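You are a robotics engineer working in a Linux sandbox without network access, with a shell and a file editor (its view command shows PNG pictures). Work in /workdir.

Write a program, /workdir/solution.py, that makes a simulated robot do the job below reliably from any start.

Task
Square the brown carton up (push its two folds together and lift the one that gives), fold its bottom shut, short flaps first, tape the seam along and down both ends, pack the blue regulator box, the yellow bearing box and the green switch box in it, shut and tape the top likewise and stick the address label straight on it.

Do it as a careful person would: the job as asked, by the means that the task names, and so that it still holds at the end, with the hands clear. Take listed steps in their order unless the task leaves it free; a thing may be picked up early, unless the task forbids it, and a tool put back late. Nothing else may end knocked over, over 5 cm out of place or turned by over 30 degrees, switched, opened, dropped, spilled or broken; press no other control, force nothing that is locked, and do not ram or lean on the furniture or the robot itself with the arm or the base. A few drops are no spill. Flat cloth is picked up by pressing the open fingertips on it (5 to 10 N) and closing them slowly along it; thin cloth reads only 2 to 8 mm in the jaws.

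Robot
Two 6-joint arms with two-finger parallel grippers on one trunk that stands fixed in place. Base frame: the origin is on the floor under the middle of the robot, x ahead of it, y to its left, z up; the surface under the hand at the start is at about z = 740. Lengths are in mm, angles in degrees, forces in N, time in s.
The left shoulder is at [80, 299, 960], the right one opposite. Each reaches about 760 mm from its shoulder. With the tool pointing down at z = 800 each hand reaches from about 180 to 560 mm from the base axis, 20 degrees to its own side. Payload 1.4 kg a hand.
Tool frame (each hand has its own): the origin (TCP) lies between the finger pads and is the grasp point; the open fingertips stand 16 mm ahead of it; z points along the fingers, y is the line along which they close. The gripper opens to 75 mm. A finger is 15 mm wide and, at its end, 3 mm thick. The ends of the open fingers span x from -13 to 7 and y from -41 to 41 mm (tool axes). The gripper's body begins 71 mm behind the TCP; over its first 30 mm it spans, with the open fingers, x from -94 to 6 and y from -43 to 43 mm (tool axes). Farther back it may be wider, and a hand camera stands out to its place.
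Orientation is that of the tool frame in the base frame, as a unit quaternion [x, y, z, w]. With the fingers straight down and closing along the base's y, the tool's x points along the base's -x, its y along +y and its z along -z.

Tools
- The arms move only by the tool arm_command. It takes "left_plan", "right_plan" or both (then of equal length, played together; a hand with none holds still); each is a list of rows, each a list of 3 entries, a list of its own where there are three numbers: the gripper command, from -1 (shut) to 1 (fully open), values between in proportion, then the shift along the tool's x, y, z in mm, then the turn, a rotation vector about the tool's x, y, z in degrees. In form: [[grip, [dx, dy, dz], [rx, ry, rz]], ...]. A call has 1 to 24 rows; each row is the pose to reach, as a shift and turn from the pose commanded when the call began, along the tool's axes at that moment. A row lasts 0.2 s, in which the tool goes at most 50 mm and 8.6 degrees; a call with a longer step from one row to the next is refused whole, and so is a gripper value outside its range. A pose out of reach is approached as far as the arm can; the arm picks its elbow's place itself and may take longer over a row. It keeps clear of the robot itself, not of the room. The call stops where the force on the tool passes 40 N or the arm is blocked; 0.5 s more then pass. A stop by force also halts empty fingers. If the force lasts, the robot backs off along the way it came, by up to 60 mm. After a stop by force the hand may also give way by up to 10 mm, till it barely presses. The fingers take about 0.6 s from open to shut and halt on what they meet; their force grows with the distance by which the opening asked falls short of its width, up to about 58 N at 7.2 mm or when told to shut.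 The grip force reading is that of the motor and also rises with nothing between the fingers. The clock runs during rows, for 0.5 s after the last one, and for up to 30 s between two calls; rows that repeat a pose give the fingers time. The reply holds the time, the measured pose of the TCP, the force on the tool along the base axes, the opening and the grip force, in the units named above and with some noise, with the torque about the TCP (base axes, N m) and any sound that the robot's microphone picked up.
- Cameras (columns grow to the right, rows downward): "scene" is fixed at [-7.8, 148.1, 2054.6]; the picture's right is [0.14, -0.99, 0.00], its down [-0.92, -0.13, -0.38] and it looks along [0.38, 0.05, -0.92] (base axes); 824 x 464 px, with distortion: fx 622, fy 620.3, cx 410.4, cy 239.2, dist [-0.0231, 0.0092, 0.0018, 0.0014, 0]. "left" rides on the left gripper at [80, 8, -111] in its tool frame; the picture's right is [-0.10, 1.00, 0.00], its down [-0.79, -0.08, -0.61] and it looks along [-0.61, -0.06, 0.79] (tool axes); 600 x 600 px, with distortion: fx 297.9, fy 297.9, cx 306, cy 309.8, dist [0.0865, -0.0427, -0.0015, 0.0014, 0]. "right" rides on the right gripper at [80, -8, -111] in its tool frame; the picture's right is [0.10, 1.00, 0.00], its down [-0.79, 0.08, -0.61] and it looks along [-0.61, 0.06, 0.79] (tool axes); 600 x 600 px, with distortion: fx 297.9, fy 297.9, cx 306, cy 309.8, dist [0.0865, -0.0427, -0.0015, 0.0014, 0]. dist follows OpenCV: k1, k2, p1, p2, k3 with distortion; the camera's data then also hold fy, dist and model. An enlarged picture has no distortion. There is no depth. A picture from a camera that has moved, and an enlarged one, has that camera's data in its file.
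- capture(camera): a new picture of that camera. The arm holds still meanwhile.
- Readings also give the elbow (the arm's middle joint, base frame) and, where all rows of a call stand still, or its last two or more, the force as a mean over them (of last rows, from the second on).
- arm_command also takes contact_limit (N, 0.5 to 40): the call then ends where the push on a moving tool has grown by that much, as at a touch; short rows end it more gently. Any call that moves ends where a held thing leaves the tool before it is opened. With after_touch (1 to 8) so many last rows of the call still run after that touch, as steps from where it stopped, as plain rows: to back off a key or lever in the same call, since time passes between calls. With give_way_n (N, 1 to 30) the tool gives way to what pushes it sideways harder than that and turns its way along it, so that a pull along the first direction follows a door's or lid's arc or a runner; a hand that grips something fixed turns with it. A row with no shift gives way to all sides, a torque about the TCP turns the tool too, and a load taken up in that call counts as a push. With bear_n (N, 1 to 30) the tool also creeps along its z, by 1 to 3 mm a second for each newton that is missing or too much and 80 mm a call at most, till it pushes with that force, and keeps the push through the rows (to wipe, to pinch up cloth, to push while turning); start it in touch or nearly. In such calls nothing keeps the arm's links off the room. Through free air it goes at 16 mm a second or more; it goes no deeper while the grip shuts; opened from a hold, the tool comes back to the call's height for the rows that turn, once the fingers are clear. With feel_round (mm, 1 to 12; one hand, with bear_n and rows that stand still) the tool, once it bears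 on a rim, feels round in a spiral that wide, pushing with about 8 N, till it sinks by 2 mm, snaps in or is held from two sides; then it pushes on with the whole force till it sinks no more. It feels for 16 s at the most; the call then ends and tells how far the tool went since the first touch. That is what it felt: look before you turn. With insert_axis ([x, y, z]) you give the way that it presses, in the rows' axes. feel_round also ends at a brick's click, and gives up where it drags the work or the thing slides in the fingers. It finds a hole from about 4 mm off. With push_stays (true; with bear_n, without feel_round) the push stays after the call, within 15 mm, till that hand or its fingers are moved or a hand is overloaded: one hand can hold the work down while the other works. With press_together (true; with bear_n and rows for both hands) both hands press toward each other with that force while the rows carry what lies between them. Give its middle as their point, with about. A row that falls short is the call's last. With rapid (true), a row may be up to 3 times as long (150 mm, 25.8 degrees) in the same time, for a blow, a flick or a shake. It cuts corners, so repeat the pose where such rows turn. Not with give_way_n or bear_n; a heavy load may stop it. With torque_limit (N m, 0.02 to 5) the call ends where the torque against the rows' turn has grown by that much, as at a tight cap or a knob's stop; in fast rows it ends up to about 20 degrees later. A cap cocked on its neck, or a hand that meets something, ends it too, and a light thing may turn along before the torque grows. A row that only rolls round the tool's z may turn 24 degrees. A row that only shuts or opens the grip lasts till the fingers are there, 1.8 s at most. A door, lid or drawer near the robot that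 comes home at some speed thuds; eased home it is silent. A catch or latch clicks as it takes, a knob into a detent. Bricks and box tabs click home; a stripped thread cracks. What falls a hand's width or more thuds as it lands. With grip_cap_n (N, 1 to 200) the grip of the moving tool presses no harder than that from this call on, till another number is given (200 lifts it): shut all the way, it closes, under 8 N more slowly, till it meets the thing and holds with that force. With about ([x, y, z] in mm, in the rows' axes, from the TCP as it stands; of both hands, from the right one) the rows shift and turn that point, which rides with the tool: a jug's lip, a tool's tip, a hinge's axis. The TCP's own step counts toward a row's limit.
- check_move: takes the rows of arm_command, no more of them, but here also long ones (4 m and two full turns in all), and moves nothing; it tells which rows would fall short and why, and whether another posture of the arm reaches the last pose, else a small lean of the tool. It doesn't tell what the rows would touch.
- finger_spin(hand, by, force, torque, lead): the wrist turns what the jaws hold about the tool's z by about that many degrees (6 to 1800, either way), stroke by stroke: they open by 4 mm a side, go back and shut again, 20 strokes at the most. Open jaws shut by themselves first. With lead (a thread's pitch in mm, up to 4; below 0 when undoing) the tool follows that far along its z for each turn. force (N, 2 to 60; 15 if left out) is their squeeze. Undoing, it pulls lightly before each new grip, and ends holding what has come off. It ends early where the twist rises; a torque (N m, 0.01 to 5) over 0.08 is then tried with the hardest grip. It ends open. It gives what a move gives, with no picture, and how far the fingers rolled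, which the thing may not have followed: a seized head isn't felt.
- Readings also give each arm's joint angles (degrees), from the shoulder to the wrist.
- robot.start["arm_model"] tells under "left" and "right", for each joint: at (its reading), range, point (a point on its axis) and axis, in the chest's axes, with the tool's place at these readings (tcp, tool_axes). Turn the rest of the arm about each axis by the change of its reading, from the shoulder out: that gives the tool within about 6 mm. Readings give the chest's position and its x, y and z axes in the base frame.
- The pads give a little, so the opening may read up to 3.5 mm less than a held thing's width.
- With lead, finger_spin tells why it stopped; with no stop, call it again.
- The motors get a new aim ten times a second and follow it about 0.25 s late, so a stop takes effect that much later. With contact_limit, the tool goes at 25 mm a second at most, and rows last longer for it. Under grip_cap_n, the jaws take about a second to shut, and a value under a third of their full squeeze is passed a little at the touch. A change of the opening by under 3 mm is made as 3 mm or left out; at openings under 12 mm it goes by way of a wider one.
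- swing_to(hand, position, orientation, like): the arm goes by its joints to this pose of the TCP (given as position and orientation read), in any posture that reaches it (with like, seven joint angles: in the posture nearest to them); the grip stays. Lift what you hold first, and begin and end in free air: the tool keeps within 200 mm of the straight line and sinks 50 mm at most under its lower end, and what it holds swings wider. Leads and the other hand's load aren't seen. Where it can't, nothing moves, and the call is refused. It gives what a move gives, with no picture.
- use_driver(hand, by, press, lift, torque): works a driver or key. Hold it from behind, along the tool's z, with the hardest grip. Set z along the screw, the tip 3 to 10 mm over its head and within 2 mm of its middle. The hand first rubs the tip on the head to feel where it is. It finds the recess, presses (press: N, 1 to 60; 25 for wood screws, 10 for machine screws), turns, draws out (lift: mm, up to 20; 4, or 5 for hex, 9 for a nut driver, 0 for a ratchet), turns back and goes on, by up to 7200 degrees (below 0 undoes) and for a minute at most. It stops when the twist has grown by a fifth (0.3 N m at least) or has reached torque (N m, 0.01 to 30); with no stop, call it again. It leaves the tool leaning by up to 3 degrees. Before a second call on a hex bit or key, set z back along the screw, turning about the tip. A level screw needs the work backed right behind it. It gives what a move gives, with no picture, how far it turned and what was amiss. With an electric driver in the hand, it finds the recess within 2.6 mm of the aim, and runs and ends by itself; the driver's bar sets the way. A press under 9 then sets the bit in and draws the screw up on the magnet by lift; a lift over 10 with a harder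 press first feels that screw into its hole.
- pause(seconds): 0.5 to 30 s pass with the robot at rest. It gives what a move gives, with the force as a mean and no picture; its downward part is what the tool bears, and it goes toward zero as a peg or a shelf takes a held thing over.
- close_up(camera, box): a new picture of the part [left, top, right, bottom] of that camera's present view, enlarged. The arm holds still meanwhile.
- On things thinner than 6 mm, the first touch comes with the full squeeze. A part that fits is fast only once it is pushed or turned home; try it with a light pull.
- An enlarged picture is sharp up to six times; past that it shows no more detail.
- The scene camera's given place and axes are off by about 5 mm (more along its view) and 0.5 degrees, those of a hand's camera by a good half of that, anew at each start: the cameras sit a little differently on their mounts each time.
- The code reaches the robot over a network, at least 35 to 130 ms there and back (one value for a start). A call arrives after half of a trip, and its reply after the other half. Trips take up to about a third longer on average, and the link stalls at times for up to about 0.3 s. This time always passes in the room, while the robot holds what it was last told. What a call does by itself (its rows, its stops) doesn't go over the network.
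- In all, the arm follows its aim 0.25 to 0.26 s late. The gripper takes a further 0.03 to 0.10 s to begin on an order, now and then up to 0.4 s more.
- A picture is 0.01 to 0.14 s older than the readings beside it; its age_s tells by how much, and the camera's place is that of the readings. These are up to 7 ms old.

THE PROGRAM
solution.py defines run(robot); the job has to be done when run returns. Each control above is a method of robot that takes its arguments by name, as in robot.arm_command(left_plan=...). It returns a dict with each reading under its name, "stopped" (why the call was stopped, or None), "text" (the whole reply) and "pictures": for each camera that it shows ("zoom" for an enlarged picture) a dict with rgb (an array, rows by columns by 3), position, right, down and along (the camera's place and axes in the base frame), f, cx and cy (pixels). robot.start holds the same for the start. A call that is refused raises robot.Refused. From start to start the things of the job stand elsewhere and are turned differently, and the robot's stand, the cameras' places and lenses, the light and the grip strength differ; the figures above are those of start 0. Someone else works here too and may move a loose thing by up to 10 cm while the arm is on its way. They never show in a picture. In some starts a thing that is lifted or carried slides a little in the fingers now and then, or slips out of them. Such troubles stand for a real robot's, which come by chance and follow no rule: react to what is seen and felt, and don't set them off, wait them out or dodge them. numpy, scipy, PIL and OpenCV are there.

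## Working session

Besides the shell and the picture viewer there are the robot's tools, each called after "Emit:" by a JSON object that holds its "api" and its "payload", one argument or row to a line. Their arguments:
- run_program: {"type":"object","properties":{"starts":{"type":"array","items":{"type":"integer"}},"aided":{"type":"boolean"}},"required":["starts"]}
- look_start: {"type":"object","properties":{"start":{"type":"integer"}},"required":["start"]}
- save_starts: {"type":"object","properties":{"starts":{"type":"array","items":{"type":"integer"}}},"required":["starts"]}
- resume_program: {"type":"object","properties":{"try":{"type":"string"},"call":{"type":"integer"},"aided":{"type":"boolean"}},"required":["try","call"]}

Start 0 reads:
t: 0.0
left_position: [268.9, 287.9, 1023.8]
left_orientation: [0.0, 1.0, -0.002, -0.002]
left_ft_force: [-0.4, -0.5, 0.7]
left_moment: [-0.03, -0.02, -0.03]
left_opening: 75.0
left_finger_force: 0.1
left_joint angles: [2.6, -3.3, 0.0, 97.8, 85.6, 89.8, 2.6]
left_elbow: [65.0, 299.8, 1224.0]
right_position: [272.8, -18.8, 959.2]
right_orientation: [-0.002, 1.0, 0.001, 0.003]
right_ft_force: [-0.5, -1.3, 0.0]
right_moment: [0.02, -0.01, 0.0]
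right_opening: 75.0
right_finger_force: 0.0
right_joint angles: [47.7, 24.0, 0.0, 80.1, 75.7, 90.2, 47.5]
right_elbow: [146.0, -206.0, 1201.1]
chest position: [0.1, -0.0, 960.0]
chest axes: [[1.0, 0.0004, 0.0], [-0.0004, 1.0, 0.0], [0.0, 0.0, 1.0]]
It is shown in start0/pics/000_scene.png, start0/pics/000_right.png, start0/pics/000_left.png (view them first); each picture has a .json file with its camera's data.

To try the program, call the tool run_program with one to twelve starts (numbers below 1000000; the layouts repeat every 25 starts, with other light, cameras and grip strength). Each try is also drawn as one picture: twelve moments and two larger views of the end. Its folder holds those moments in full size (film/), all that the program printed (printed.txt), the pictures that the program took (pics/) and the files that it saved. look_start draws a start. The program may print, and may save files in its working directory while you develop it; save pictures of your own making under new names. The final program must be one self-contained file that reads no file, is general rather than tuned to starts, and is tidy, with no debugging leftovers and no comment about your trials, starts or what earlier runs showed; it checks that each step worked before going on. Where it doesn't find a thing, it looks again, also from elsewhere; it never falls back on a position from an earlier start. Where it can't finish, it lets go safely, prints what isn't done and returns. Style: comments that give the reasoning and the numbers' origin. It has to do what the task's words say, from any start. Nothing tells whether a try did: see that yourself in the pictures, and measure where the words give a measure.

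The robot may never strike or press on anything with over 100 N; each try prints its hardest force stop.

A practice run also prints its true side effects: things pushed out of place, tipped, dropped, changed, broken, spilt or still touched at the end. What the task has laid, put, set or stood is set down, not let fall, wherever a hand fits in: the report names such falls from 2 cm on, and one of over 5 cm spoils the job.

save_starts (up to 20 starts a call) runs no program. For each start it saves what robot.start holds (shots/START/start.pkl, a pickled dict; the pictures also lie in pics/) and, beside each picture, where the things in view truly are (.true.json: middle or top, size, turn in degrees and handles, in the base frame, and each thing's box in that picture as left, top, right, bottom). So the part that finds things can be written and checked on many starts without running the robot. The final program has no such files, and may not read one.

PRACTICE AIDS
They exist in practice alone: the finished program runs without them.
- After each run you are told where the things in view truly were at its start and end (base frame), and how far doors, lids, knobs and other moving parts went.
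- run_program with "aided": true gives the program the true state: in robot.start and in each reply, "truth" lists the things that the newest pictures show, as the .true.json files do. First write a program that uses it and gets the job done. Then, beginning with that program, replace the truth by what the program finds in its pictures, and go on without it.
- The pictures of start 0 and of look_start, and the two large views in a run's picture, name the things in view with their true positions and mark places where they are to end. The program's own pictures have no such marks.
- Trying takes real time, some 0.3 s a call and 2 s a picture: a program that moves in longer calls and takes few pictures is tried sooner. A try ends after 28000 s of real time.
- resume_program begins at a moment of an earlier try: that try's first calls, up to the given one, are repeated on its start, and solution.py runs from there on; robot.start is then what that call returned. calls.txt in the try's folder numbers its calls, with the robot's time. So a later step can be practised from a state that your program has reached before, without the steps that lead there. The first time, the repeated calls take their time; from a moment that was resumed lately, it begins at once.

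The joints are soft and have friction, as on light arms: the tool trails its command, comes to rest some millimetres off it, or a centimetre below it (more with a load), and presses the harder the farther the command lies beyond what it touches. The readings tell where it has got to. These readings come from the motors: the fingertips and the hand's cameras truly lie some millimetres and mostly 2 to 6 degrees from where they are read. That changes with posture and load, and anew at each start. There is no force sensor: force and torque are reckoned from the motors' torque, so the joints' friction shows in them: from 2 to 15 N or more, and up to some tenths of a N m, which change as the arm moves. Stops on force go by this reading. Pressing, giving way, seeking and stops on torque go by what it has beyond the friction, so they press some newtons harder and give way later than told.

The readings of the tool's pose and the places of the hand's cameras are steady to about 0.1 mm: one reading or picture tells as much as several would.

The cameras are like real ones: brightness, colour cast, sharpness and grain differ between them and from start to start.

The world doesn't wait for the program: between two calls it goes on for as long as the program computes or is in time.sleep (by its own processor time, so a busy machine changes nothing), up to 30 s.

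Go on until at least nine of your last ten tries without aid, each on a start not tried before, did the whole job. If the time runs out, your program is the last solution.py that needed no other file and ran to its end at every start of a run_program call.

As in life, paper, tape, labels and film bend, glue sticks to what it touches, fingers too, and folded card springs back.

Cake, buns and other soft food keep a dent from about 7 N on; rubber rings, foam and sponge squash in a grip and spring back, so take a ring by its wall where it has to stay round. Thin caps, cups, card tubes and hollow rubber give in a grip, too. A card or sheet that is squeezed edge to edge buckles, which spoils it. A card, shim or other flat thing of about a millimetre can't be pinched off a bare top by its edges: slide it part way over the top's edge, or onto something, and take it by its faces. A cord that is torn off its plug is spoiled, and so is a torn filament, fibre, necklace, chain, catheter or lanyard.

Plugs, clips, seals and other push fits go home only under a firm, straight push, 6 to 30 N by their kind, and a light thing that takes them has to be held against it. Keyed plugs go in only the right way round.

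```bash
cd /workdir; ls -laR . | head -50; cat start0/pics/*.json; nproc; free -g; python3 -V
```

```text
.:
total 16
drwxr-xr-x  4 agent agent 4096 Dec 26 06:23 .
drwxr-xr-x 22 root  root  4096 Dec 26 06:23 ..
drwxr-xr-x  2 agent agent 4096 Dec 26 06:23 pics
drwxr-xr-x  3 agent agent 4096 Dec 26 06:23 start0

./pics:
total 8
drwxr-xr-x 2 agent agent 4096 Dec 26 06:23 .
drwxr-xr-x 4 agent agent 4096 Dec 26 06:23 ..

./start0:
total 12
drwxr-xr-x 3 agent agent 4096 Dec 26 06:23 .
drwxr-xr-x 4 agent agent 4096 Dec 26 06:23 ..
drwxr-xr-x 2 agent agent 4096 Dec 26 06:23 pics

./start0/pics:
total 1560
drwxr-xr-x 2 agent agent   4096 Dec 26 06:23 .
drwxr-xr-x 3 agent agent   4096 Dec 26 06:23 ..
-rw-r--r-- 1 agent agent    276 Jan  1  1970 000_left.json
-rw-r--r-- 1 agent agent 493663 Jan  1  1970 000_left.png
-rw-r--r-- 1 agent agent    276 Jan  1  1970 000_right.json
-rw-r--r-- 1 agent agent 524410 Jan  1  1970 000_right.png
-rw-r--r-- 1 agent agent    270 Jan  1  1970 000_scene.json
-rw-r--r-- 1 agent agent 552568 Jan  1  1970 000_scene.png
{"position": [189.0, 296.3, 1134.8], "right": [0.0972, 0.9953, -0.0046], "down": [0.7883, -0.0742, 0.6109], "along": [0.6077, -0.063, -0.7917], "f": 297.9, "cx": 306.0, "cy": 309.8, "fy": 297.9, "dist": [0.0865, -0.0427, -0.0015, 0.0014, 0], "model": "radial", "age_s": 0.031}{"position": [191.8, -26.3, 1071.3], "right": [-0.1008, 0.9949, -0.0001], "down": [0.7825, 0.0794, 0.6176], "along": [0.6144, 0.0622, -0.7866], "f": 297.9, "cx": 306.0, "cy": 309.8, "fy": 297.9, "dist": [0.0865, -0.0427, -0.0015, 0.0014, 0], "model": "radial", "age_s": 0.048}{"position": [-7.8, 148.1, 2054.6], "right": [0.1407, -0.9901, 0.0], "down": [-0.9154, -0.13, -0.381], "along": [0.3772, 0.0536, -0.9246], "f": 622.0, "cx": 410.4, "cy": 239.2, "fy": 620.3, "dist":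 [-0.0231, 0.0092, 0.0018, 0.0014, 0], "model": "radial", "age_s": 0.093}2
               total        used        free      shared  buff/cache   available
Mem:               3           0           3           0           0           3
Swap:              0           0           0
Python 3.13.15
```

View /workdir/start0/pics/000_scene.png

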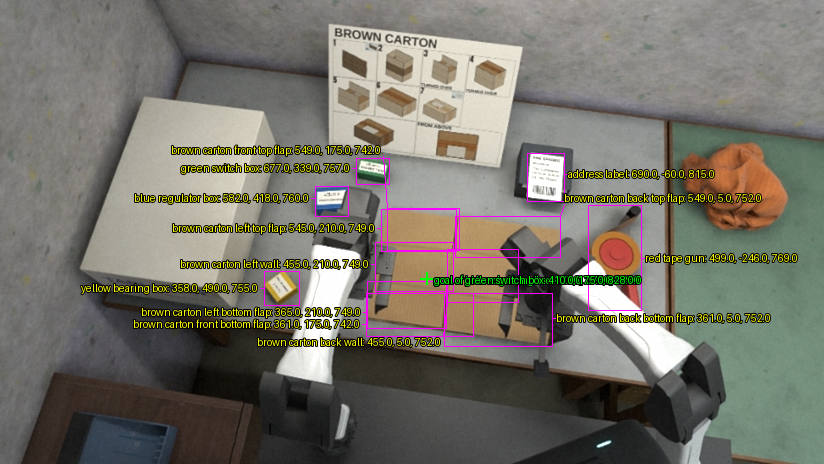

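View /workdir/start0/pics/000_right.png

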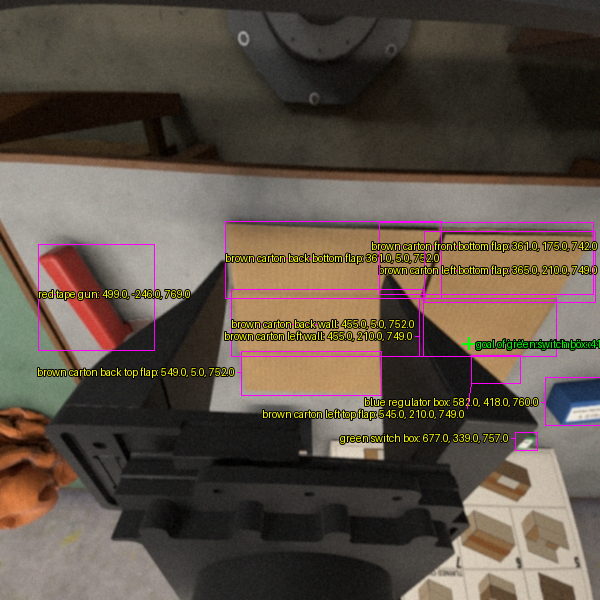

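View /workdir/start0/pics/000_left.png

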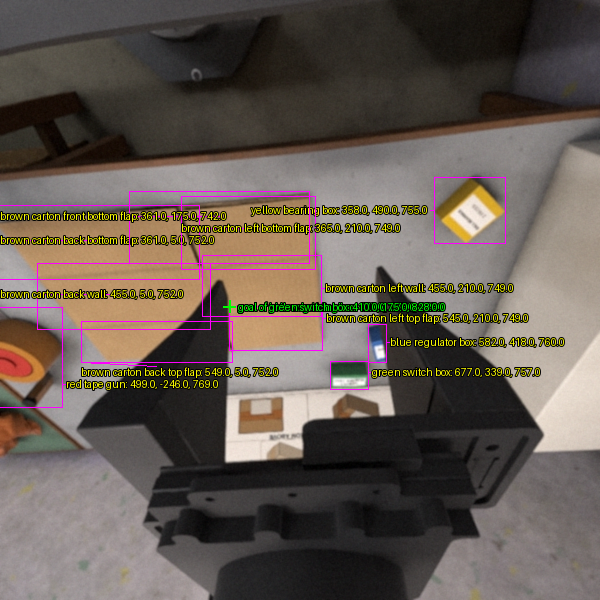

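Emit:
{"api": "save_starts", "payload": {
  "starts": [0,1,2,3,4,5,6,7,8,9,10,11,12]
}}

```text
shots/0: start.pkl, pics/000_scene.true.json, pics/000_right.true.json, pics/000_left.true.json
shots/1: start.pkl, pics/000_scene.true.json, pics/000_right.true.json, pics/000_left.true.json
shots/2: start.pkl, pics/000_scene.true.json, pics/000_right.true.json, pics/000_left.true.json
shots/3: start.pkl, pics/000_scene.true.json, pics/000_right.true.json, pics/000_left.true.json
shots/4: start.pkl, pics/000_scene.true.json, pics/000_right.true.json, pics/000_left.true.json
shots/5: start.pkl, pics/000_scene.true.json, pics/000_right.true.json, pics/000_left.true.json
shots/6: start.pkl, pics/000_scene.true.json, pics/000_right.true.json, pics/000_left.true.json
shots/7: start.pkl, pics/000_scene.true.json, pics/000_right.true.json, pics/000_left.true.json
shots/8: start.pkl, pics/000_scene.true.json, pics/000_right.true.json, pics/000_left.true.json
shots/9: start.pkl, pics/000_scene.true.json, pics/000_right.true.json, pics/000_left.true.json
shots/10: start.pkl, pics/000_scene.true.json, pics/000_right.true.json, pics/000_left.true.json
shots/11: start.pkl, pics/000_scene.true.json, pics/000_right.true.json, pics/000_left.true.json
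shots/12: start.pkl, pics/000_scene.true.json, pics/000_right.true.json, pics/000_left.true.json
```

Emit:
{"api": "look_start", "payload": {
  "start": 1
}}

```text
t: 0.0
left_position: [311.9, 471.1, 959.0]
left_orientation: [-0.002, 1.0, 0.003, 0.001]
left_ft_force: [-0.6, -0.1, -0.8]
left_moment: [0.02, 0.05, 0.0]
left_opening: 75.0
left_finger_force: 0.1
left_joint angles: [-29.9, 15.2, 0.0, 92.1, 72.5, 90.3, -29.7]
left_elbow: [137.2, 343.9, 1215.0]
right_position: [266.8, 53.5, 959.6]
right_orientation: [-0.001, 1.0, 0.004, -0.002]
right_ft_force: [0.4, -0.1, -0.1]
right_moment: [0.01, -0.02, 0.02]
right_opening: 75.0
right_finger_force: 0.0
right_joint angles: [54.5, 37.9, 0.0, 58.7, 83.1, 89.5, 54.4]
right_elbow: [166.0, -152.1, 1168.0]
chest position: [0.1, -0.1, 959.9]
chest axes: [[1.0, 0.0, 0.0], [0.0, 1.0, 0.0], [0.0, 0.0, 1.0]]
pictures: runs/002_start1/pics/000_scene.png, runs/002_start1/pics/000_right.png, runs/002_start1/pics/000_left.png
```

```bash
cd /workdir; python3 -c "
import json
for t in json.load(open('shots/0/pics/000_scene.true.json')).items() if isinstance(json.load(open('shots/0/pics/000_scene.true.json')),dict) else json.load(open('shots/0/pics/000_scene.true.json')):
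    print(t)
"; python3 -c "
import pickle
d=pickle.load(open('shots/0/start.pkl','rb'))
for k,v in d.items():
    if k=='pictures':
        for c,p in v.items(): print(c,{a:(b.shape if a=='rgb' else b) for a,b in p.items()})
    else: print(k,v)
"; pip list 2>/dev/null
```

```text
('time_s', 0.0)
('things', [{'name': 'blue regulator box', 'centre': [582.0, 418.0, 760.0], 'size': [75.0, 55.0, 40.0], 'yaw': 102.0, 'tilt': 0, 'foot_top_z': [740.0, 780.0], 'box': [315, 186, 348, 216]}, {'name': 'brown carton inside', 'top': [410.0, 175.0, 828.0], 'size': [228.0, 158.0], 'yaw': -90.0}, {'name': 'yellow bearing box', 'centre': [358.0, 490.0, 755.0], 'size': [52.0, 52.0, 30.0], 'yaw': -133.0, 'tilt': 0, 'foot_top_z': [740.0, 770.0], 'box': [264, 271, 299, 305]}, {'name': 'green switch box', 'centre': [677.0, 339.0, 757.0], 'size': [70.0, 40.0, 34.0], 'yaw': 87.0, 'tilt': 0, 'foot_top_z': [740.0, 774.0], 'box': [356, 158, 389, 184]}, {'name': 'address label', 'centre': [690.0, -60.0, 815.0], 'size': [76.0, 114.0, 0.0], 'yaw': -90.0, 'tilt': 0, 'foot_top_z': [814.0, 816.0], 'box': [527, 153, 564, 201]}, {'name': 'brown carton back bottom flap', 'centre': [361.0, 5.0, 752.0], 'handles': [[326.0, -34.0, 752.0]], 'moves': 'turns', 'axis': [0.0, -1.0, 0.0], 'pivot': [404.0, 5.0, 752.0], 'now': 0.0, 'shut_open': [90.0, 0.0], 'box': [444, 293, 552, 346]}, {'name': 'brown carton back wall', 'centre': [455.0, 5.0, 752.0], 'moves': 'turns', 'axis': [-1.0, 0.0, 0.0], 'pivot': [455.0, -115.0, 750.0], 'now': 178.0, 'shut_open': [90.0, 0.0], 'box': [447, 249, 518, 302]}, {'name': 'brown carton left bottom flap', 'centre': [365.0, 210.0, 749.0], 'handles': [[330.0, 183.0, 750.0]], 'moves': 'turns', 'axis': [0.0, -1.0, 0.03], 'pivot': [408.0, 210.0, 749.0], 'now': 0.0, 'shut_open': [90.0, 0.0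], 'box': [367, 281, 446, 328]}, {'name': 'brown carton front bottom flap', 'centre': [361.0, 175.0, 742.0], 'handles': [[326.0, 214.0, 742.0]], 'moves': 'turns', 'axis': [0.0, 1.0, 0.0], 'pivot': [404.0, 175.0, 742.0], 'now': 0.0, 'shut_open': [90.0, 0.0], 'box': [366, 293, 473, 336]}, {'name': 'brown carton left wall', 'centre': [455.0, 210.0, 749.0], 'moves': 'turns', 'axis': [-1.0, 0.0, 0.0], 'pivot': [455.0, 125.0, 750.0], 'now': 2.0, 'shut_open': [90.0, 0.0], 'box': [375, 242, 453, 291]}, {'name': 'brown carton back top flap', 'centre': [549.0, 5.0, 752.0], 'handles': [[584.0, 5.0, 752.0]], 'moves': 'turns', 'axis': [0.0, 1.0, 0.0], 'pivot': [506.0, 5.0, 752.0], 'now': 0.0, 'shut_open': [90.0, 0.0], 'box': [455, 216, 560, 257]}, {'name': 'red tape gun', 'centre': [499.0, -246.0, 769.0], 'size': [307.0, 125.0, 58.0], 'yaw': 10.0, 'tilt': 0, 'foot_top_z': [740.0, 798.0], 'handles': [[410.0, -279.0, 769.0]], 'box': [588, 205, 641, 310]}, {'name': 'brown carton left top flap', 'centre': [545.0, 210.0, 749.0], 'handles': [[580.0, 210.0, 749.0]], 'moves': 'turns', 'axis': [0.0, 1.0, -0.03], 'pivot': [502.0, 210.0, 749.0], 'now': 0.0, 'shut_open': [90.0, 0.0], 'box': [381, 209, 456, 251]}, {'name': 'brown carton front top flap', 'centre': [549.0, 175.0, 742.0], 'handles': [[584.0, 175.0, 742.0]], 'moves': 'turns', 'axis': [0.0, -1.0, 0.0], 'pivot': [506.0, 175.0, 742.0], 'now': 0.0, 'shut_open': [90.0, 0.0], 'box': [387, 208, 459, 250]}])
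stopped None
text t: 0.0
left_position: [268.9, 287.9, 1023.8]
left_orientation: [0.0, 1.0, -0.002, -0.002]
left_ft_force: [-0.4, -0.5, 0.7]
left_moment: [-0.03, -0.02, -0.03]
left_opening: 75.0
left_finger_force: 0.1
left_joint angles: [2.6, -3.3, 0.0, 97.8, 85.6, 89.8, 2.6]
left_elbow: [65.0, 299.8, 1224.0]
right_position: [272.8, -18.8, 959.2]
right_orientation: [-0.002, 1.0, 0.001, 0.003]
right_ft_force: [-0.5, -1.3, 0.0]
right_moment: [0.02, -0.01, 0.0]
right_opening: 75.0
right_finger_force: 0.0
right_joint angles: [47.7, 24.0, 0.0, 80.1, 75.7, 90.2, 47.5]
right_elbow: [146.0, -206.0, 1201.1]
chest position: [0.1, -0.0, 960.0]
chest axes: [[1.0, 0.0004, 0.0], [-0.0004, 1.0, 0.0], [0.0, 0.0, 1.0]]
t 0.0
left_position [268.9, 287.9, 1023.8]
left_orientation [0.0, 1.0, -0.002, -0.002]
left_ft_force [-0.4, -0.5, 0.7]
left_moment [-0.03, -0.02, -0.03]
left_opening 75.0
left_finger_force 0.1
left_joint angles [2.6, -3.3, 0.0, 97.8, 85.6, 89.8, 2.6]
left_elbow [65.0, 299.8, 1224.0]
right_position [272.8, -18.8, 959.2]
right_orientation [-0.002, 1.0, 0.001, 0.003]
right_ft_force [-0.5, -1.3, 0.0]
right_moment [0.02, -0.01, 0.0]
right_opening 75.0
right_finger_force 0.0
right_joint angles [47.7, 24.0, 0.0, 80.1, 75.7, 90.2, 47.5]
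right_elbow [146.0, -206.0, 1201.1]
chest position [0.1, -0.0, 960.0]
chest axes [[1.0, 0.0004, 0.0], [-0.0004, 1.0, 0.0], [0.0, 0.0, 1.0]]
scene {'position': array([  -7.8,  148.1, 2054.6]), 'right': array([ 0.1407, -0.9901,  0.    ]), 'down': array([-0.9154, -0.13  , -0.381 ]), 'along': array([ 0.3772,  0.0536, -0.9246]), 'f': 622.0, 'cx': 410.4, 'cy': 239.2, 'fy': 620.3, 'dist': array([-0.0231,  0.0092,  0.0018,  0.0014,  0.    ]), 'model': 'radial', 'age_s': 0.093, 'rgb': (464, 824, 3)}
right {'position': array([ 191.8,  -26.3, 1071.3]), 'right': array([-1.008e-01,  9.949e-01, -1.000e-04]), 'down': array([0.7825, 0.0794, 0.6176]), 'along': array([ 0.6144,  0.0622, -0.7866]), 'f': 297.9, 'cx': 306.0, 'cy': 309.8, 'fy': 297.9, 'dist': array([ 0.0865, -0.0427, -0.0015,  0.0014,  0.    ]), 'model': 'radial', 'age_s': 0.048, 'rgb': (600, 600, 3)}
left {'position': array([ 189. ,  296.3, 1134.8]), 'right': array([ 0.0972,  0.9953, -0.0046]), 'down': array([ 0.7883, -0.0742,  0.6109]), 'along': array([ 0.6077, -0.063 , -0.7917]), 'f': 297.9, 'cx': 306.0, 'cy': 309.8, 'fy': 297.9, 'dist': array([ 0.0865, -0.0427, -0.0015,  0.0014,  0.    ]), 'model': 'radial', 'age_s': 0.031, 'rgb': (600, 600, 3)}
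arm_model {'left': {'at': [2.57, -3.28, 0.0, 97.81, 85.61, 89.77, 2.57], 'range': [[-148.0, 173.0], [-88.0, 118.0], [0.0, 0.0], [2.0, 175.0], [-88.0, 88.0], [2.0, 178.0], [-118.0, 118.0]], 'point': [[60.0, 300.0, -40.9], [80.0, 299.1, 0.0], [80.0, 299.1, 0.0], [64.9, 299.8, 263.6], [313.6, 288.6, 304.0], [352.9, 286.8, 229.9], [313.3, 288.5, 194.7]], 'axis': [[0.0, 0.0, -1.0], [0.0449, 0.999, 0.0], [0.0, 0.0, 0.0], [0.0449, 0.999, 0.0], [0.0449, 0.999, 0.0], [0.999, -0.0449, -0.0025], [0.0027, 0.004, 1.0]], 'slides': [False, False, False, False, False, False, False], 'tcp': [269.0, 288.0, 63.9], 'tool_axes': [[-1.0, 0.0001, 0.0027], [0.0, 1.0, -0.004], [-0.0027, -0.004, -1.0]]}, 'right': {'at': [47.68, 23.99, 0.0, 80.08, 75.65, 90.2, 47.51], 'range': [[-148.0, 173.0], [-88.0, 118.0], [0.0, 0.0], [2.0, 175.0], [-88.0, 88.0], [2.0, 178.0], [-118.0, 118.0]], 'point': [[60.0, -300.0, -40.9], [73.4, -285.2, 0.0], [73.4, -285.2, 0.0], [145.7, -205.9, 241.2], [315.5, -19.4, 239.8], [342.4, 10.1, 166.0], [316.0, -19.1, 130.5]], 'axis': [[0.0, 0.0, 1.0], [-0.7394, 0.6733, 0.0], [0.0, 0.0, 0.0], [-0.7394, 0.6733, 0.0], [-0.7394, 0.6733, 0.0], [-0.6733, -0.7393, -0.0049], [0.0059, 0.0012, -1.0]], 'slides': [False, False, False, False, False, False, False], 'tcp': [272.8, -19.0, -0.7], 'tool_axes': [[-1.0, -0.0028, -0.0059], [-0.0029, 1.0, 0.0012], [0.0059, 0.0012, -1.0]]}}
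```

View /workdir/runs/002_start1/pics/000_scene.png

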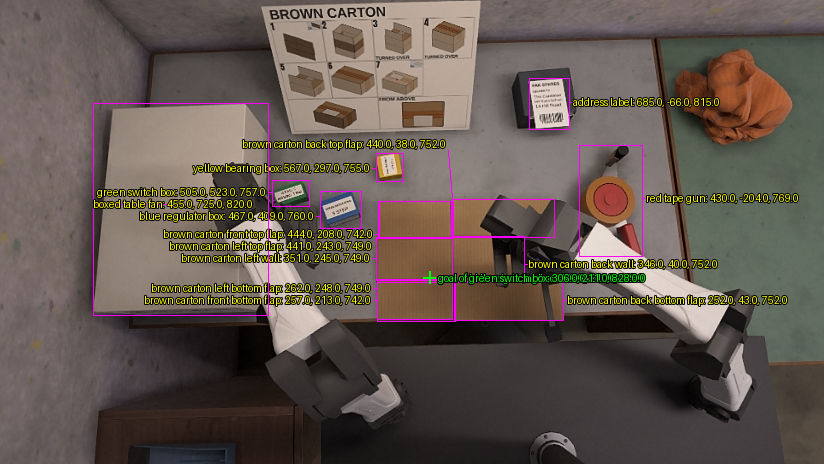

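Emit:
{"api": "save_starts", "payload": {
  "starts": [13,14,15,16,17,18,19,20,21,22,23,24]
}}

```text
shots/13: start.pkl, pics/000_scene.true.json, pics/000_right.true.json, pics/000_left.true.json
shots/14: start.pkl, pics/000_scene.true.json, pics/000_right.true.json, pics/000_left.true.json
shots/15: start.pkl, pics/000_scene.true.json, pics/000_right.true.json, pics/000_left.true.json
shots/16: start.pkl, pics/000_scene.true.json, pics/000_right.true.json, pics/000_left.true.json
shots/17: start.pkl, pics/000_scene.true.json, pics/000_right.true.json, pics/000_left.true.json
shots/18: start.pkl, pics/000_scene.true.json, pics/000_right.true.json, pics/000_left.true.json
shots/19: start.pkl, pics/000_scene.true.json, pics/000_right.true.json, pics/000_left.true.json
shots/20: start.pkl, pics/000_scene.true.json, pics/000_right.true.json, pics/000_left.true.json
shots/21: start.pkl, pics/000_scene.true.json, pics/000_right.true.json, pics/000_left.true.json
shots/22: start.pkl, pics/000_scene.true.json, pics/000_right.true.json, pics/000_left.true.json
shots/23: start.pkl, pics/000_scene.true.json, pics/000_right.true.json, pics/000_left.true.json
shots/24: start.pkl, pics/000_scene.true.json, pics/000_right.true.json, pics/000_left.true.json
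```

```bash
cd /workdir; mkdir -p dev tmp; cat > dev/overview.py <<'E'
import pickle,json,numpy as np,cv2
ims=[]
for s in range(25):
    d=pickle.load(open(f'shots/{s}/start.pkl','rb'))
    im=d['pictures']['scene']['rgb'].copy()
    cv2.putText(im,str(s),(10,40),0,1.3,(255,255,0),3)
    ims.append(cv2.resize(im,(618,348),interpolation=cv2.INTER_AREA))
    T={}
    for c in ('scene','left','right'):
        for t in json.load(open(f'shots/{s}/pics/000_{c}.true.json'))['things']: T[t['name']]=t
    out=f'{s:2d} '
    for n in ('brown carton inside','red tape gun','address label','blue regulator box','yellow bearing box','green switch box'):
        if n in T:
            t=T[n]; p=t.get('centre',t.get('top'))
            out+=f"{n.split()[0][:3]} {p[0]:.0f},{p[1]:.0f},{p[2]:.0f} y{t['yaw']:.0f} | "
        else: out+=n[:3]+' ? | '
    print(out, T['brown carton inside']['size'], [n for n in T if not any(k in n for k in('brown','tape gun','label',' box'))])
ims+= [np.zeros_like(ims[0])]*2
for k in range(3):
    g=np.vstack([np.hstack(ims[k*9+i*3:k*9+i*3+3]) for i in range(3)])
    cv2.imwrite(f'tmp/ov{k}.png',g[...,::-1])
E
python3 dev/overview.py; python3 -c "import scipy,cv2,numpy,PIL;print(scipy.__version__,cv2.__version__,numpy.__version__)"; python3 -c "import matplotlib" ; python3 -c "import mujoco"
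```

```text
 0 bro 410,175,828 y-90 | red 499,-246,769 y10 | add 690,-60,815 y-90 | blu 582,418,760 y102 | yel 358,490,755 y-133 | gre 677,339,757 y87 |  [228.0, 158.0] []
 1 bro 306,211,828 y-91 | red 430,-204,769 y10 | add 685,-66,815 y-86 | blu 467,409,760 y-72 | yel 567,297,755 y8 | gre 505,523,757 y108 |  [228.0, 158.0] ['boxed table fan']
 2 bro 472,191,828 y-94 | red 549,-196,769 y10 | add 740,-10,815 y-90 | blu 379,483,760 y42 | yel 663,393,755 y93 | gre 616,486,757 y-111 |  [228.0, 158.0] []
 3 bro 360,175,828 y-90 | red 449,-246,769 y10 | add 640,-60,815 y-90 | blu 434,361,760 y-102 | yel 611,244,755 y71 | gre 613,419,757 y91 |  [228.0, 158.0] []
 4 bro 360,175,828 y-90 | red 449,-246,769 y10 | add 640,-60,815 y-90 | blu 514,395,760 y-141 | yel 368,415,755 y-110 | gre 628,382,757 y-116 |  [228.0, 158.0] []
 5 bro 360,175,828 y-90 | red 449,-246,769 y10 | add 640,-60,815 y-90 | blu 516,361,760 y102 | yel 360,398,755 y15 | gre 626,281,757 y-158 |  [228.0, 158.0] []
 6 bro 318,165,828 y-64 | red 447,-203,769 y15 | add 673,-89,815 y-97 | blu 288,390,760 y-113 | yel 583,482,755 y-114 | gre 434,479,757 y-179 |  [228.0, 158.0] ['boxed table fan']
 7 bro 460,225,828 y-90 | red 549,-196,769 y10 | add 740,-10,815 y-90 | blu 384,498,760 y164 | yel 699,312,755 y-110 | gre 715,176,757 y-180 |  [228.0, 158.0] []
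 8 bro 460,175,828 y-90 | red 549,-246,769 y10 | add 740,-60,815 y-90 | blu 488,485,760 y-70 | yel 688,211,755 y-159 | gre 622,488,757 y67 |  [228.0, 158.0] []
 9 bro 360,175,828 y-90 | red 449,-246,769 y10 | add 640,-60,815 y-90 | blu 307,490,760 y72 | yel 430,336,755 y29 | gre 608,316,757 y107 |  [228.0, 158.0] []
10 bro 410,225,828 y-90 | red 499,-196,769 y10 | add 690,-10,815 y-90 | blu 449,550,760 y69 | yel 328,417,755 y-65 | gre 583,416,757 y159 |  [228.0, 158.0] ['boxed table fan']
11 bro 406,206,828 y-73 | red 505,-223,769 y8 | add 737,-72,815 y-65 | blu 662,455,760 y147 | yel 572,426,755 y93 | gre 678,338,757 y36 |  [228.0, 158.0] []
12 bro 451,337,828 y-117 | red 499,-168,769 y21 | add 725,-22,815 y-92 | blu 617,525,760 y84 | yel 675,432,755 y85 | gre 410,519,757 y2 |  [228.0, 158.0] []
13 bro 410,161,828 y-81 | red 409,-246,769 y5 | add 725,-47,815 y-98 | blu 299,330,760 y-7 | yel 342,458,755 y-66 | gre 424,339,757 y-6 |  [228.0, 158.0] []
14 bro 433,144,828 y-83 | red 420,-239,769 y14 | add 686,-78,815 y-94 | blu 294,389,760 y112 | yel 452,474,755 y107 | gre 540,398,757 y-144 |  [228.0, 158.0] ['boxed table fan']
15 bro 373,172,828 y-71 | red 472,-173,769 y2 | add 726,-35,815 y-91 | blu 413,441,760 y48 | yel 657,326,755 y72 | gre 611,522,757 y148 |  [228.0, 158.0] []
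16 bro 460,225,828 y-90 | red 549,-196,769 y10 | add 740,-10,815 y-90 | blu 698,502,760 y-147 | yel 546,391,755 y-114 | gre 712,397,757 y-68 |  [228.0, 158.0] ['dustpan']
17 bro 415,193,828 y-78 | red ? | add 754,-70,815 y-79 | blu 553,502,760 y19 | yel 620,359,755 y168 | gre 710,410,757 y107 |  [228.0, 158.0] []
18 bro 390,-171,828 y-145 | red 189,-545,769 y-32 | add 403,-506,815 y-119 | blu 560,21,760 y17 | yel 629,-133,755 y-127 | gre 689,-35,757 y-84 |  [228.0, 158.0] ['dustpan']
19 bro 429,200,828 y-70 | red 486,-162,769 y19 | add 740,0,815 y-105 | blu 438,477,760 y-26 | yel 539,416,755 y109 | gre 656,438,757 y-166 |  [228.0, 158.0] []
20 bro 336,149,828 y-68 | red 452,-246,769 y15 | add 646,-55,815 y-98 | blu 323,453,760 y159 | yel 486,378,755 y78 | gre 597,474,757 y-150 |  [228.0, 158.0] []
21 bro 410,275,828 y-90 | red 499,-146,769 y10 | add 690,40,815 y-90 | blu 385,535,760 y139 | yel 634,413,755 y7 | gre 631,235,757 y-80 |  [228.0, 158.0] []
22 bro 471,132,828 y-77 | red 536,-214,769 y-6 | add 765,-57,815 y-93 | blu 451,342,760 y-110 | yel 476,521,755 y34 | gre 633,328,757 y-16 |  [228.0, 158.0] []
23 bro 419,135,828 y-85 | red 456,-226,769 y8 | add 752,-72,815 y-70 | blu 408,494,760 y54 | yel 472,391,755 y-160 | gre 538,320,757 y-3 |  [228.0, 158.0] ['boxed table fan']
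24 bro 457,159,828 y-98 | red ? | add 781,-52,815 y-90 | blu 536,518,760 y-93 | yel 525,385,755 y-171 | gre 692,131,757 y57 |  [228.0, 158.0] ['boxed table fan']
1.16.1 4.12.0 2.3.5Traceback (most recent call last):
  File "<string>", line 1, in <module>
    import matplotlib
ModuleNotFoundError: No module named 'matplotlib'
```

View /workdir/tmp/ov0.png

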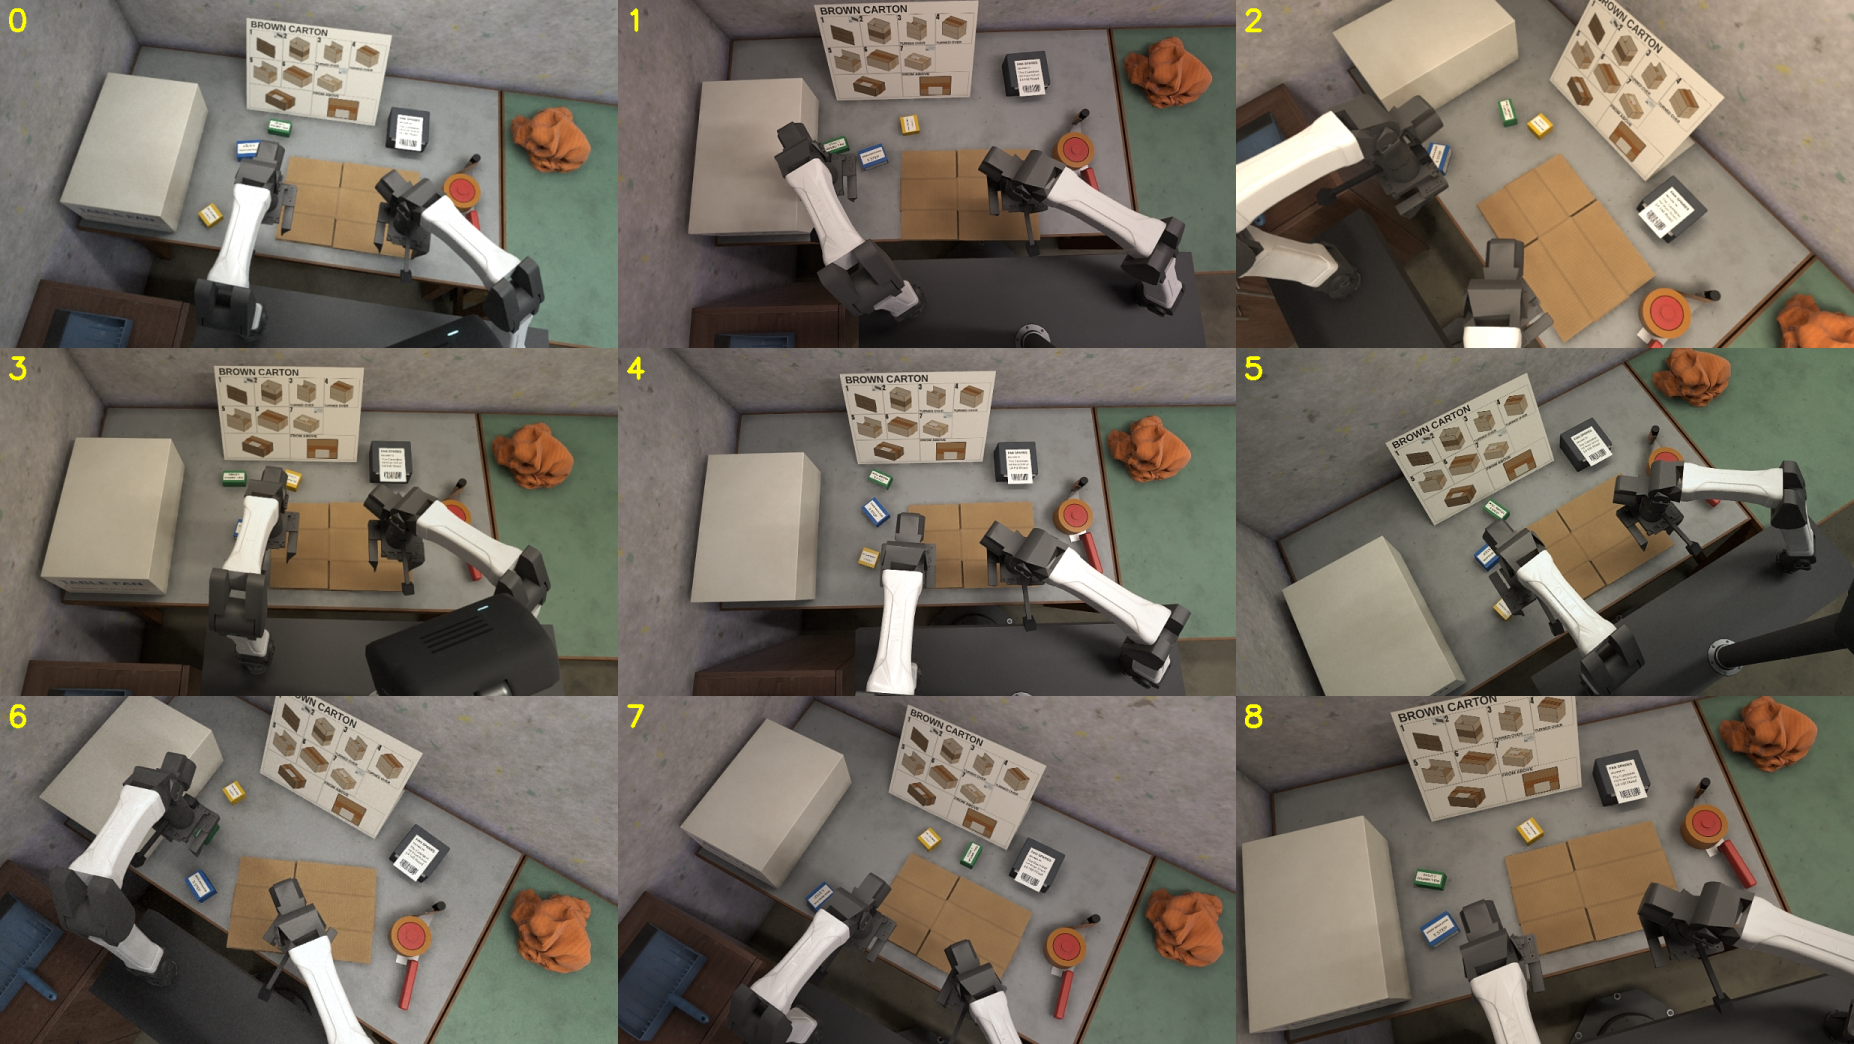

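View /workdir/tmp/ov1.png

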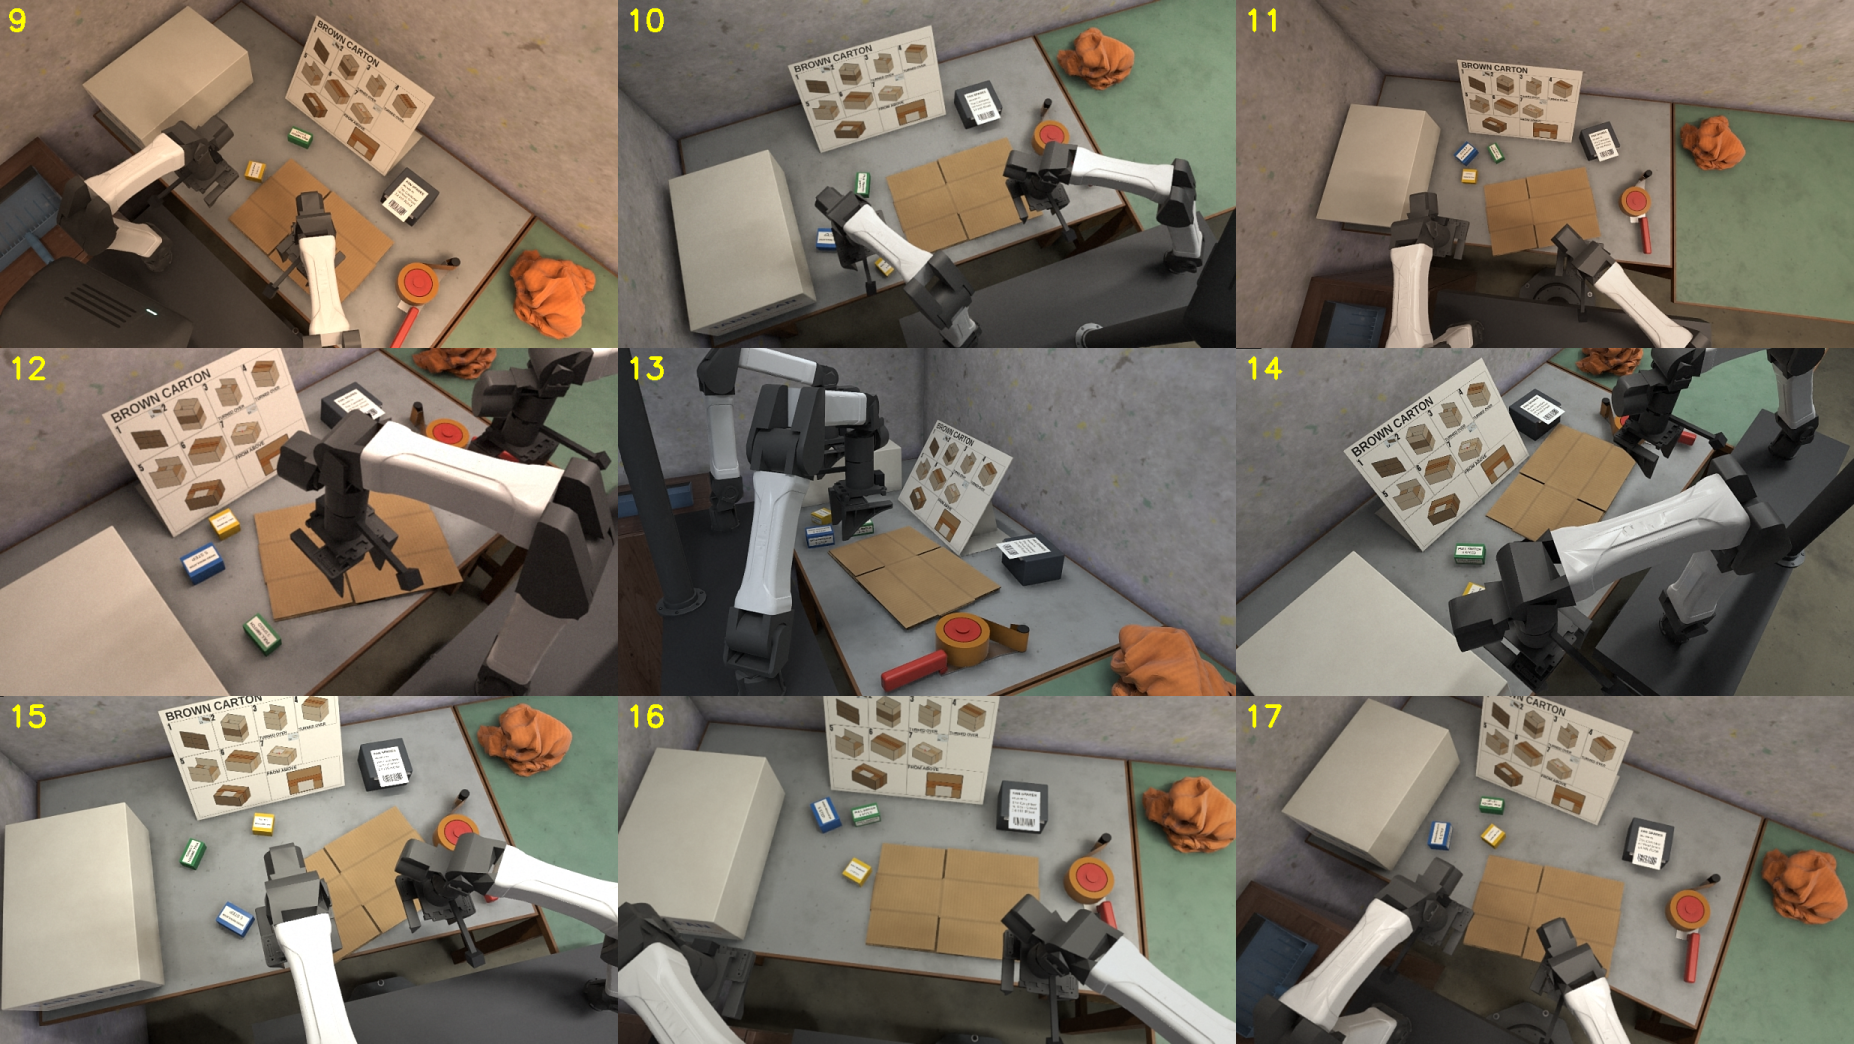

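View /workdir/tmp/ov2.png

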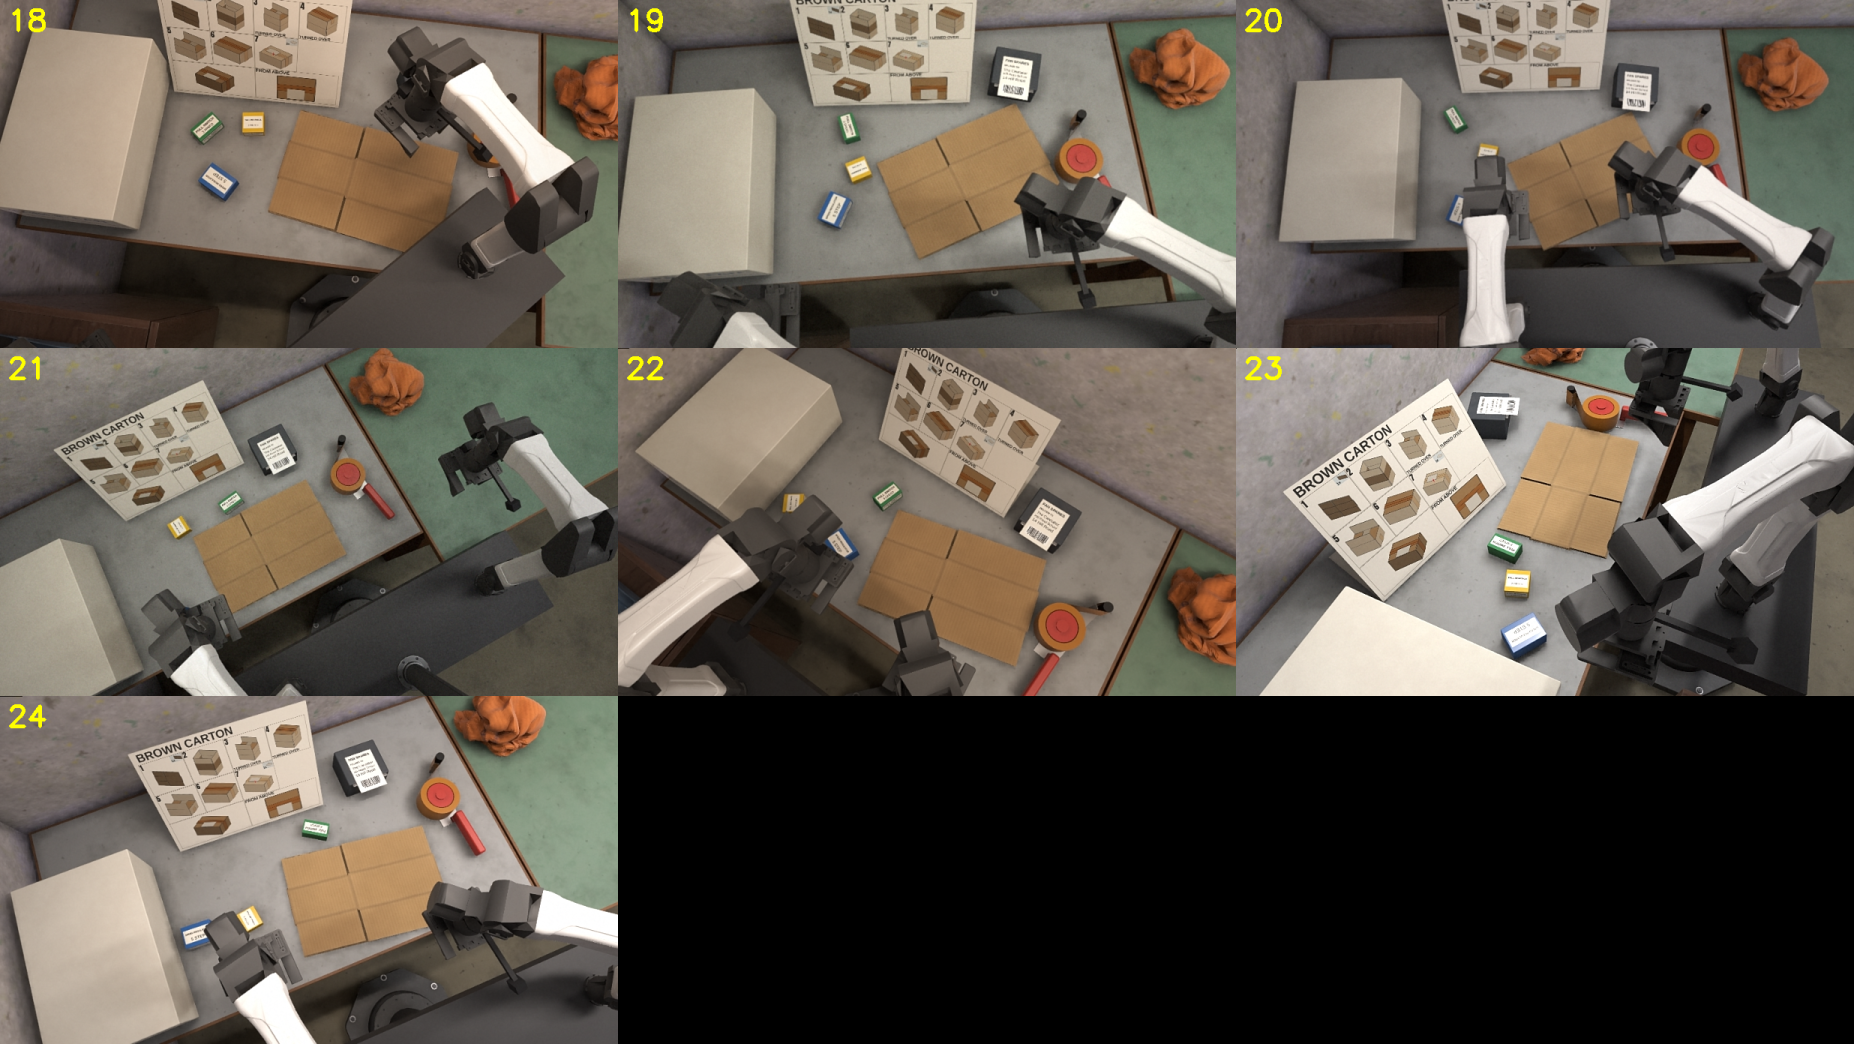

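```bash
cd /workdir; python3 -c "
import importlib.metadata as m
print(sorted((d.metadata['Name'],d.version) for d in m.distributions()))"; which gcc g++ cc
```

```text
[('PyOpenGL', '3.1.10'), ('absl-py', '2.2.2'), ('etils', '1.12.0'), ('fsspec', '2024.12.0'), ('glfw', '2.10.0'), ('importlib_resources', '6.4.4'), ('mujoco', '3.10.0'), ('numpy', '2.3.5'), ('opencv-python-headless', '4.12.0.88'), ('pillow', '12.3.0'), ('scipy', '1.16.1'), ('typing_extensions', '4.15.0'), ('zipp', '3.21.0')]which: no gcc in (/usr/local/sbin:/usr/local/bin:/usr/sbin:/usr/bin:/sbin:/bin)
which: no g++ in (/usr/local/sbin:/usr/local/bin:/usr/sbin:/usr/bin:/sbin:/bin)
which: no cc in (/usr/local/sbin:/usr/local/bin:/usr/sbin:/usr/bin:/sbin:/bin)
```

```bash
cd /workdir; cat > solution.py <<'E'
import numpy as np, json
def run(robot):
    print([m for m in dir(robot) if not m.startswith('_')])
    for box in ([250,10,500,170],[320,20,430,100],[410,30,520,110],[320,90,420,160],[410,95,510,170],[500,130,590,210],[570,190,670,320]):
        r=robot.close_up(camera='scene',box=box)
        print(r['text'], {k:(v if k!='rgb' else v.shape) for k,v in r['pictures']['zoom'].items()})
    print(r.get('truth'))
E
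```

```text
(no output)
```

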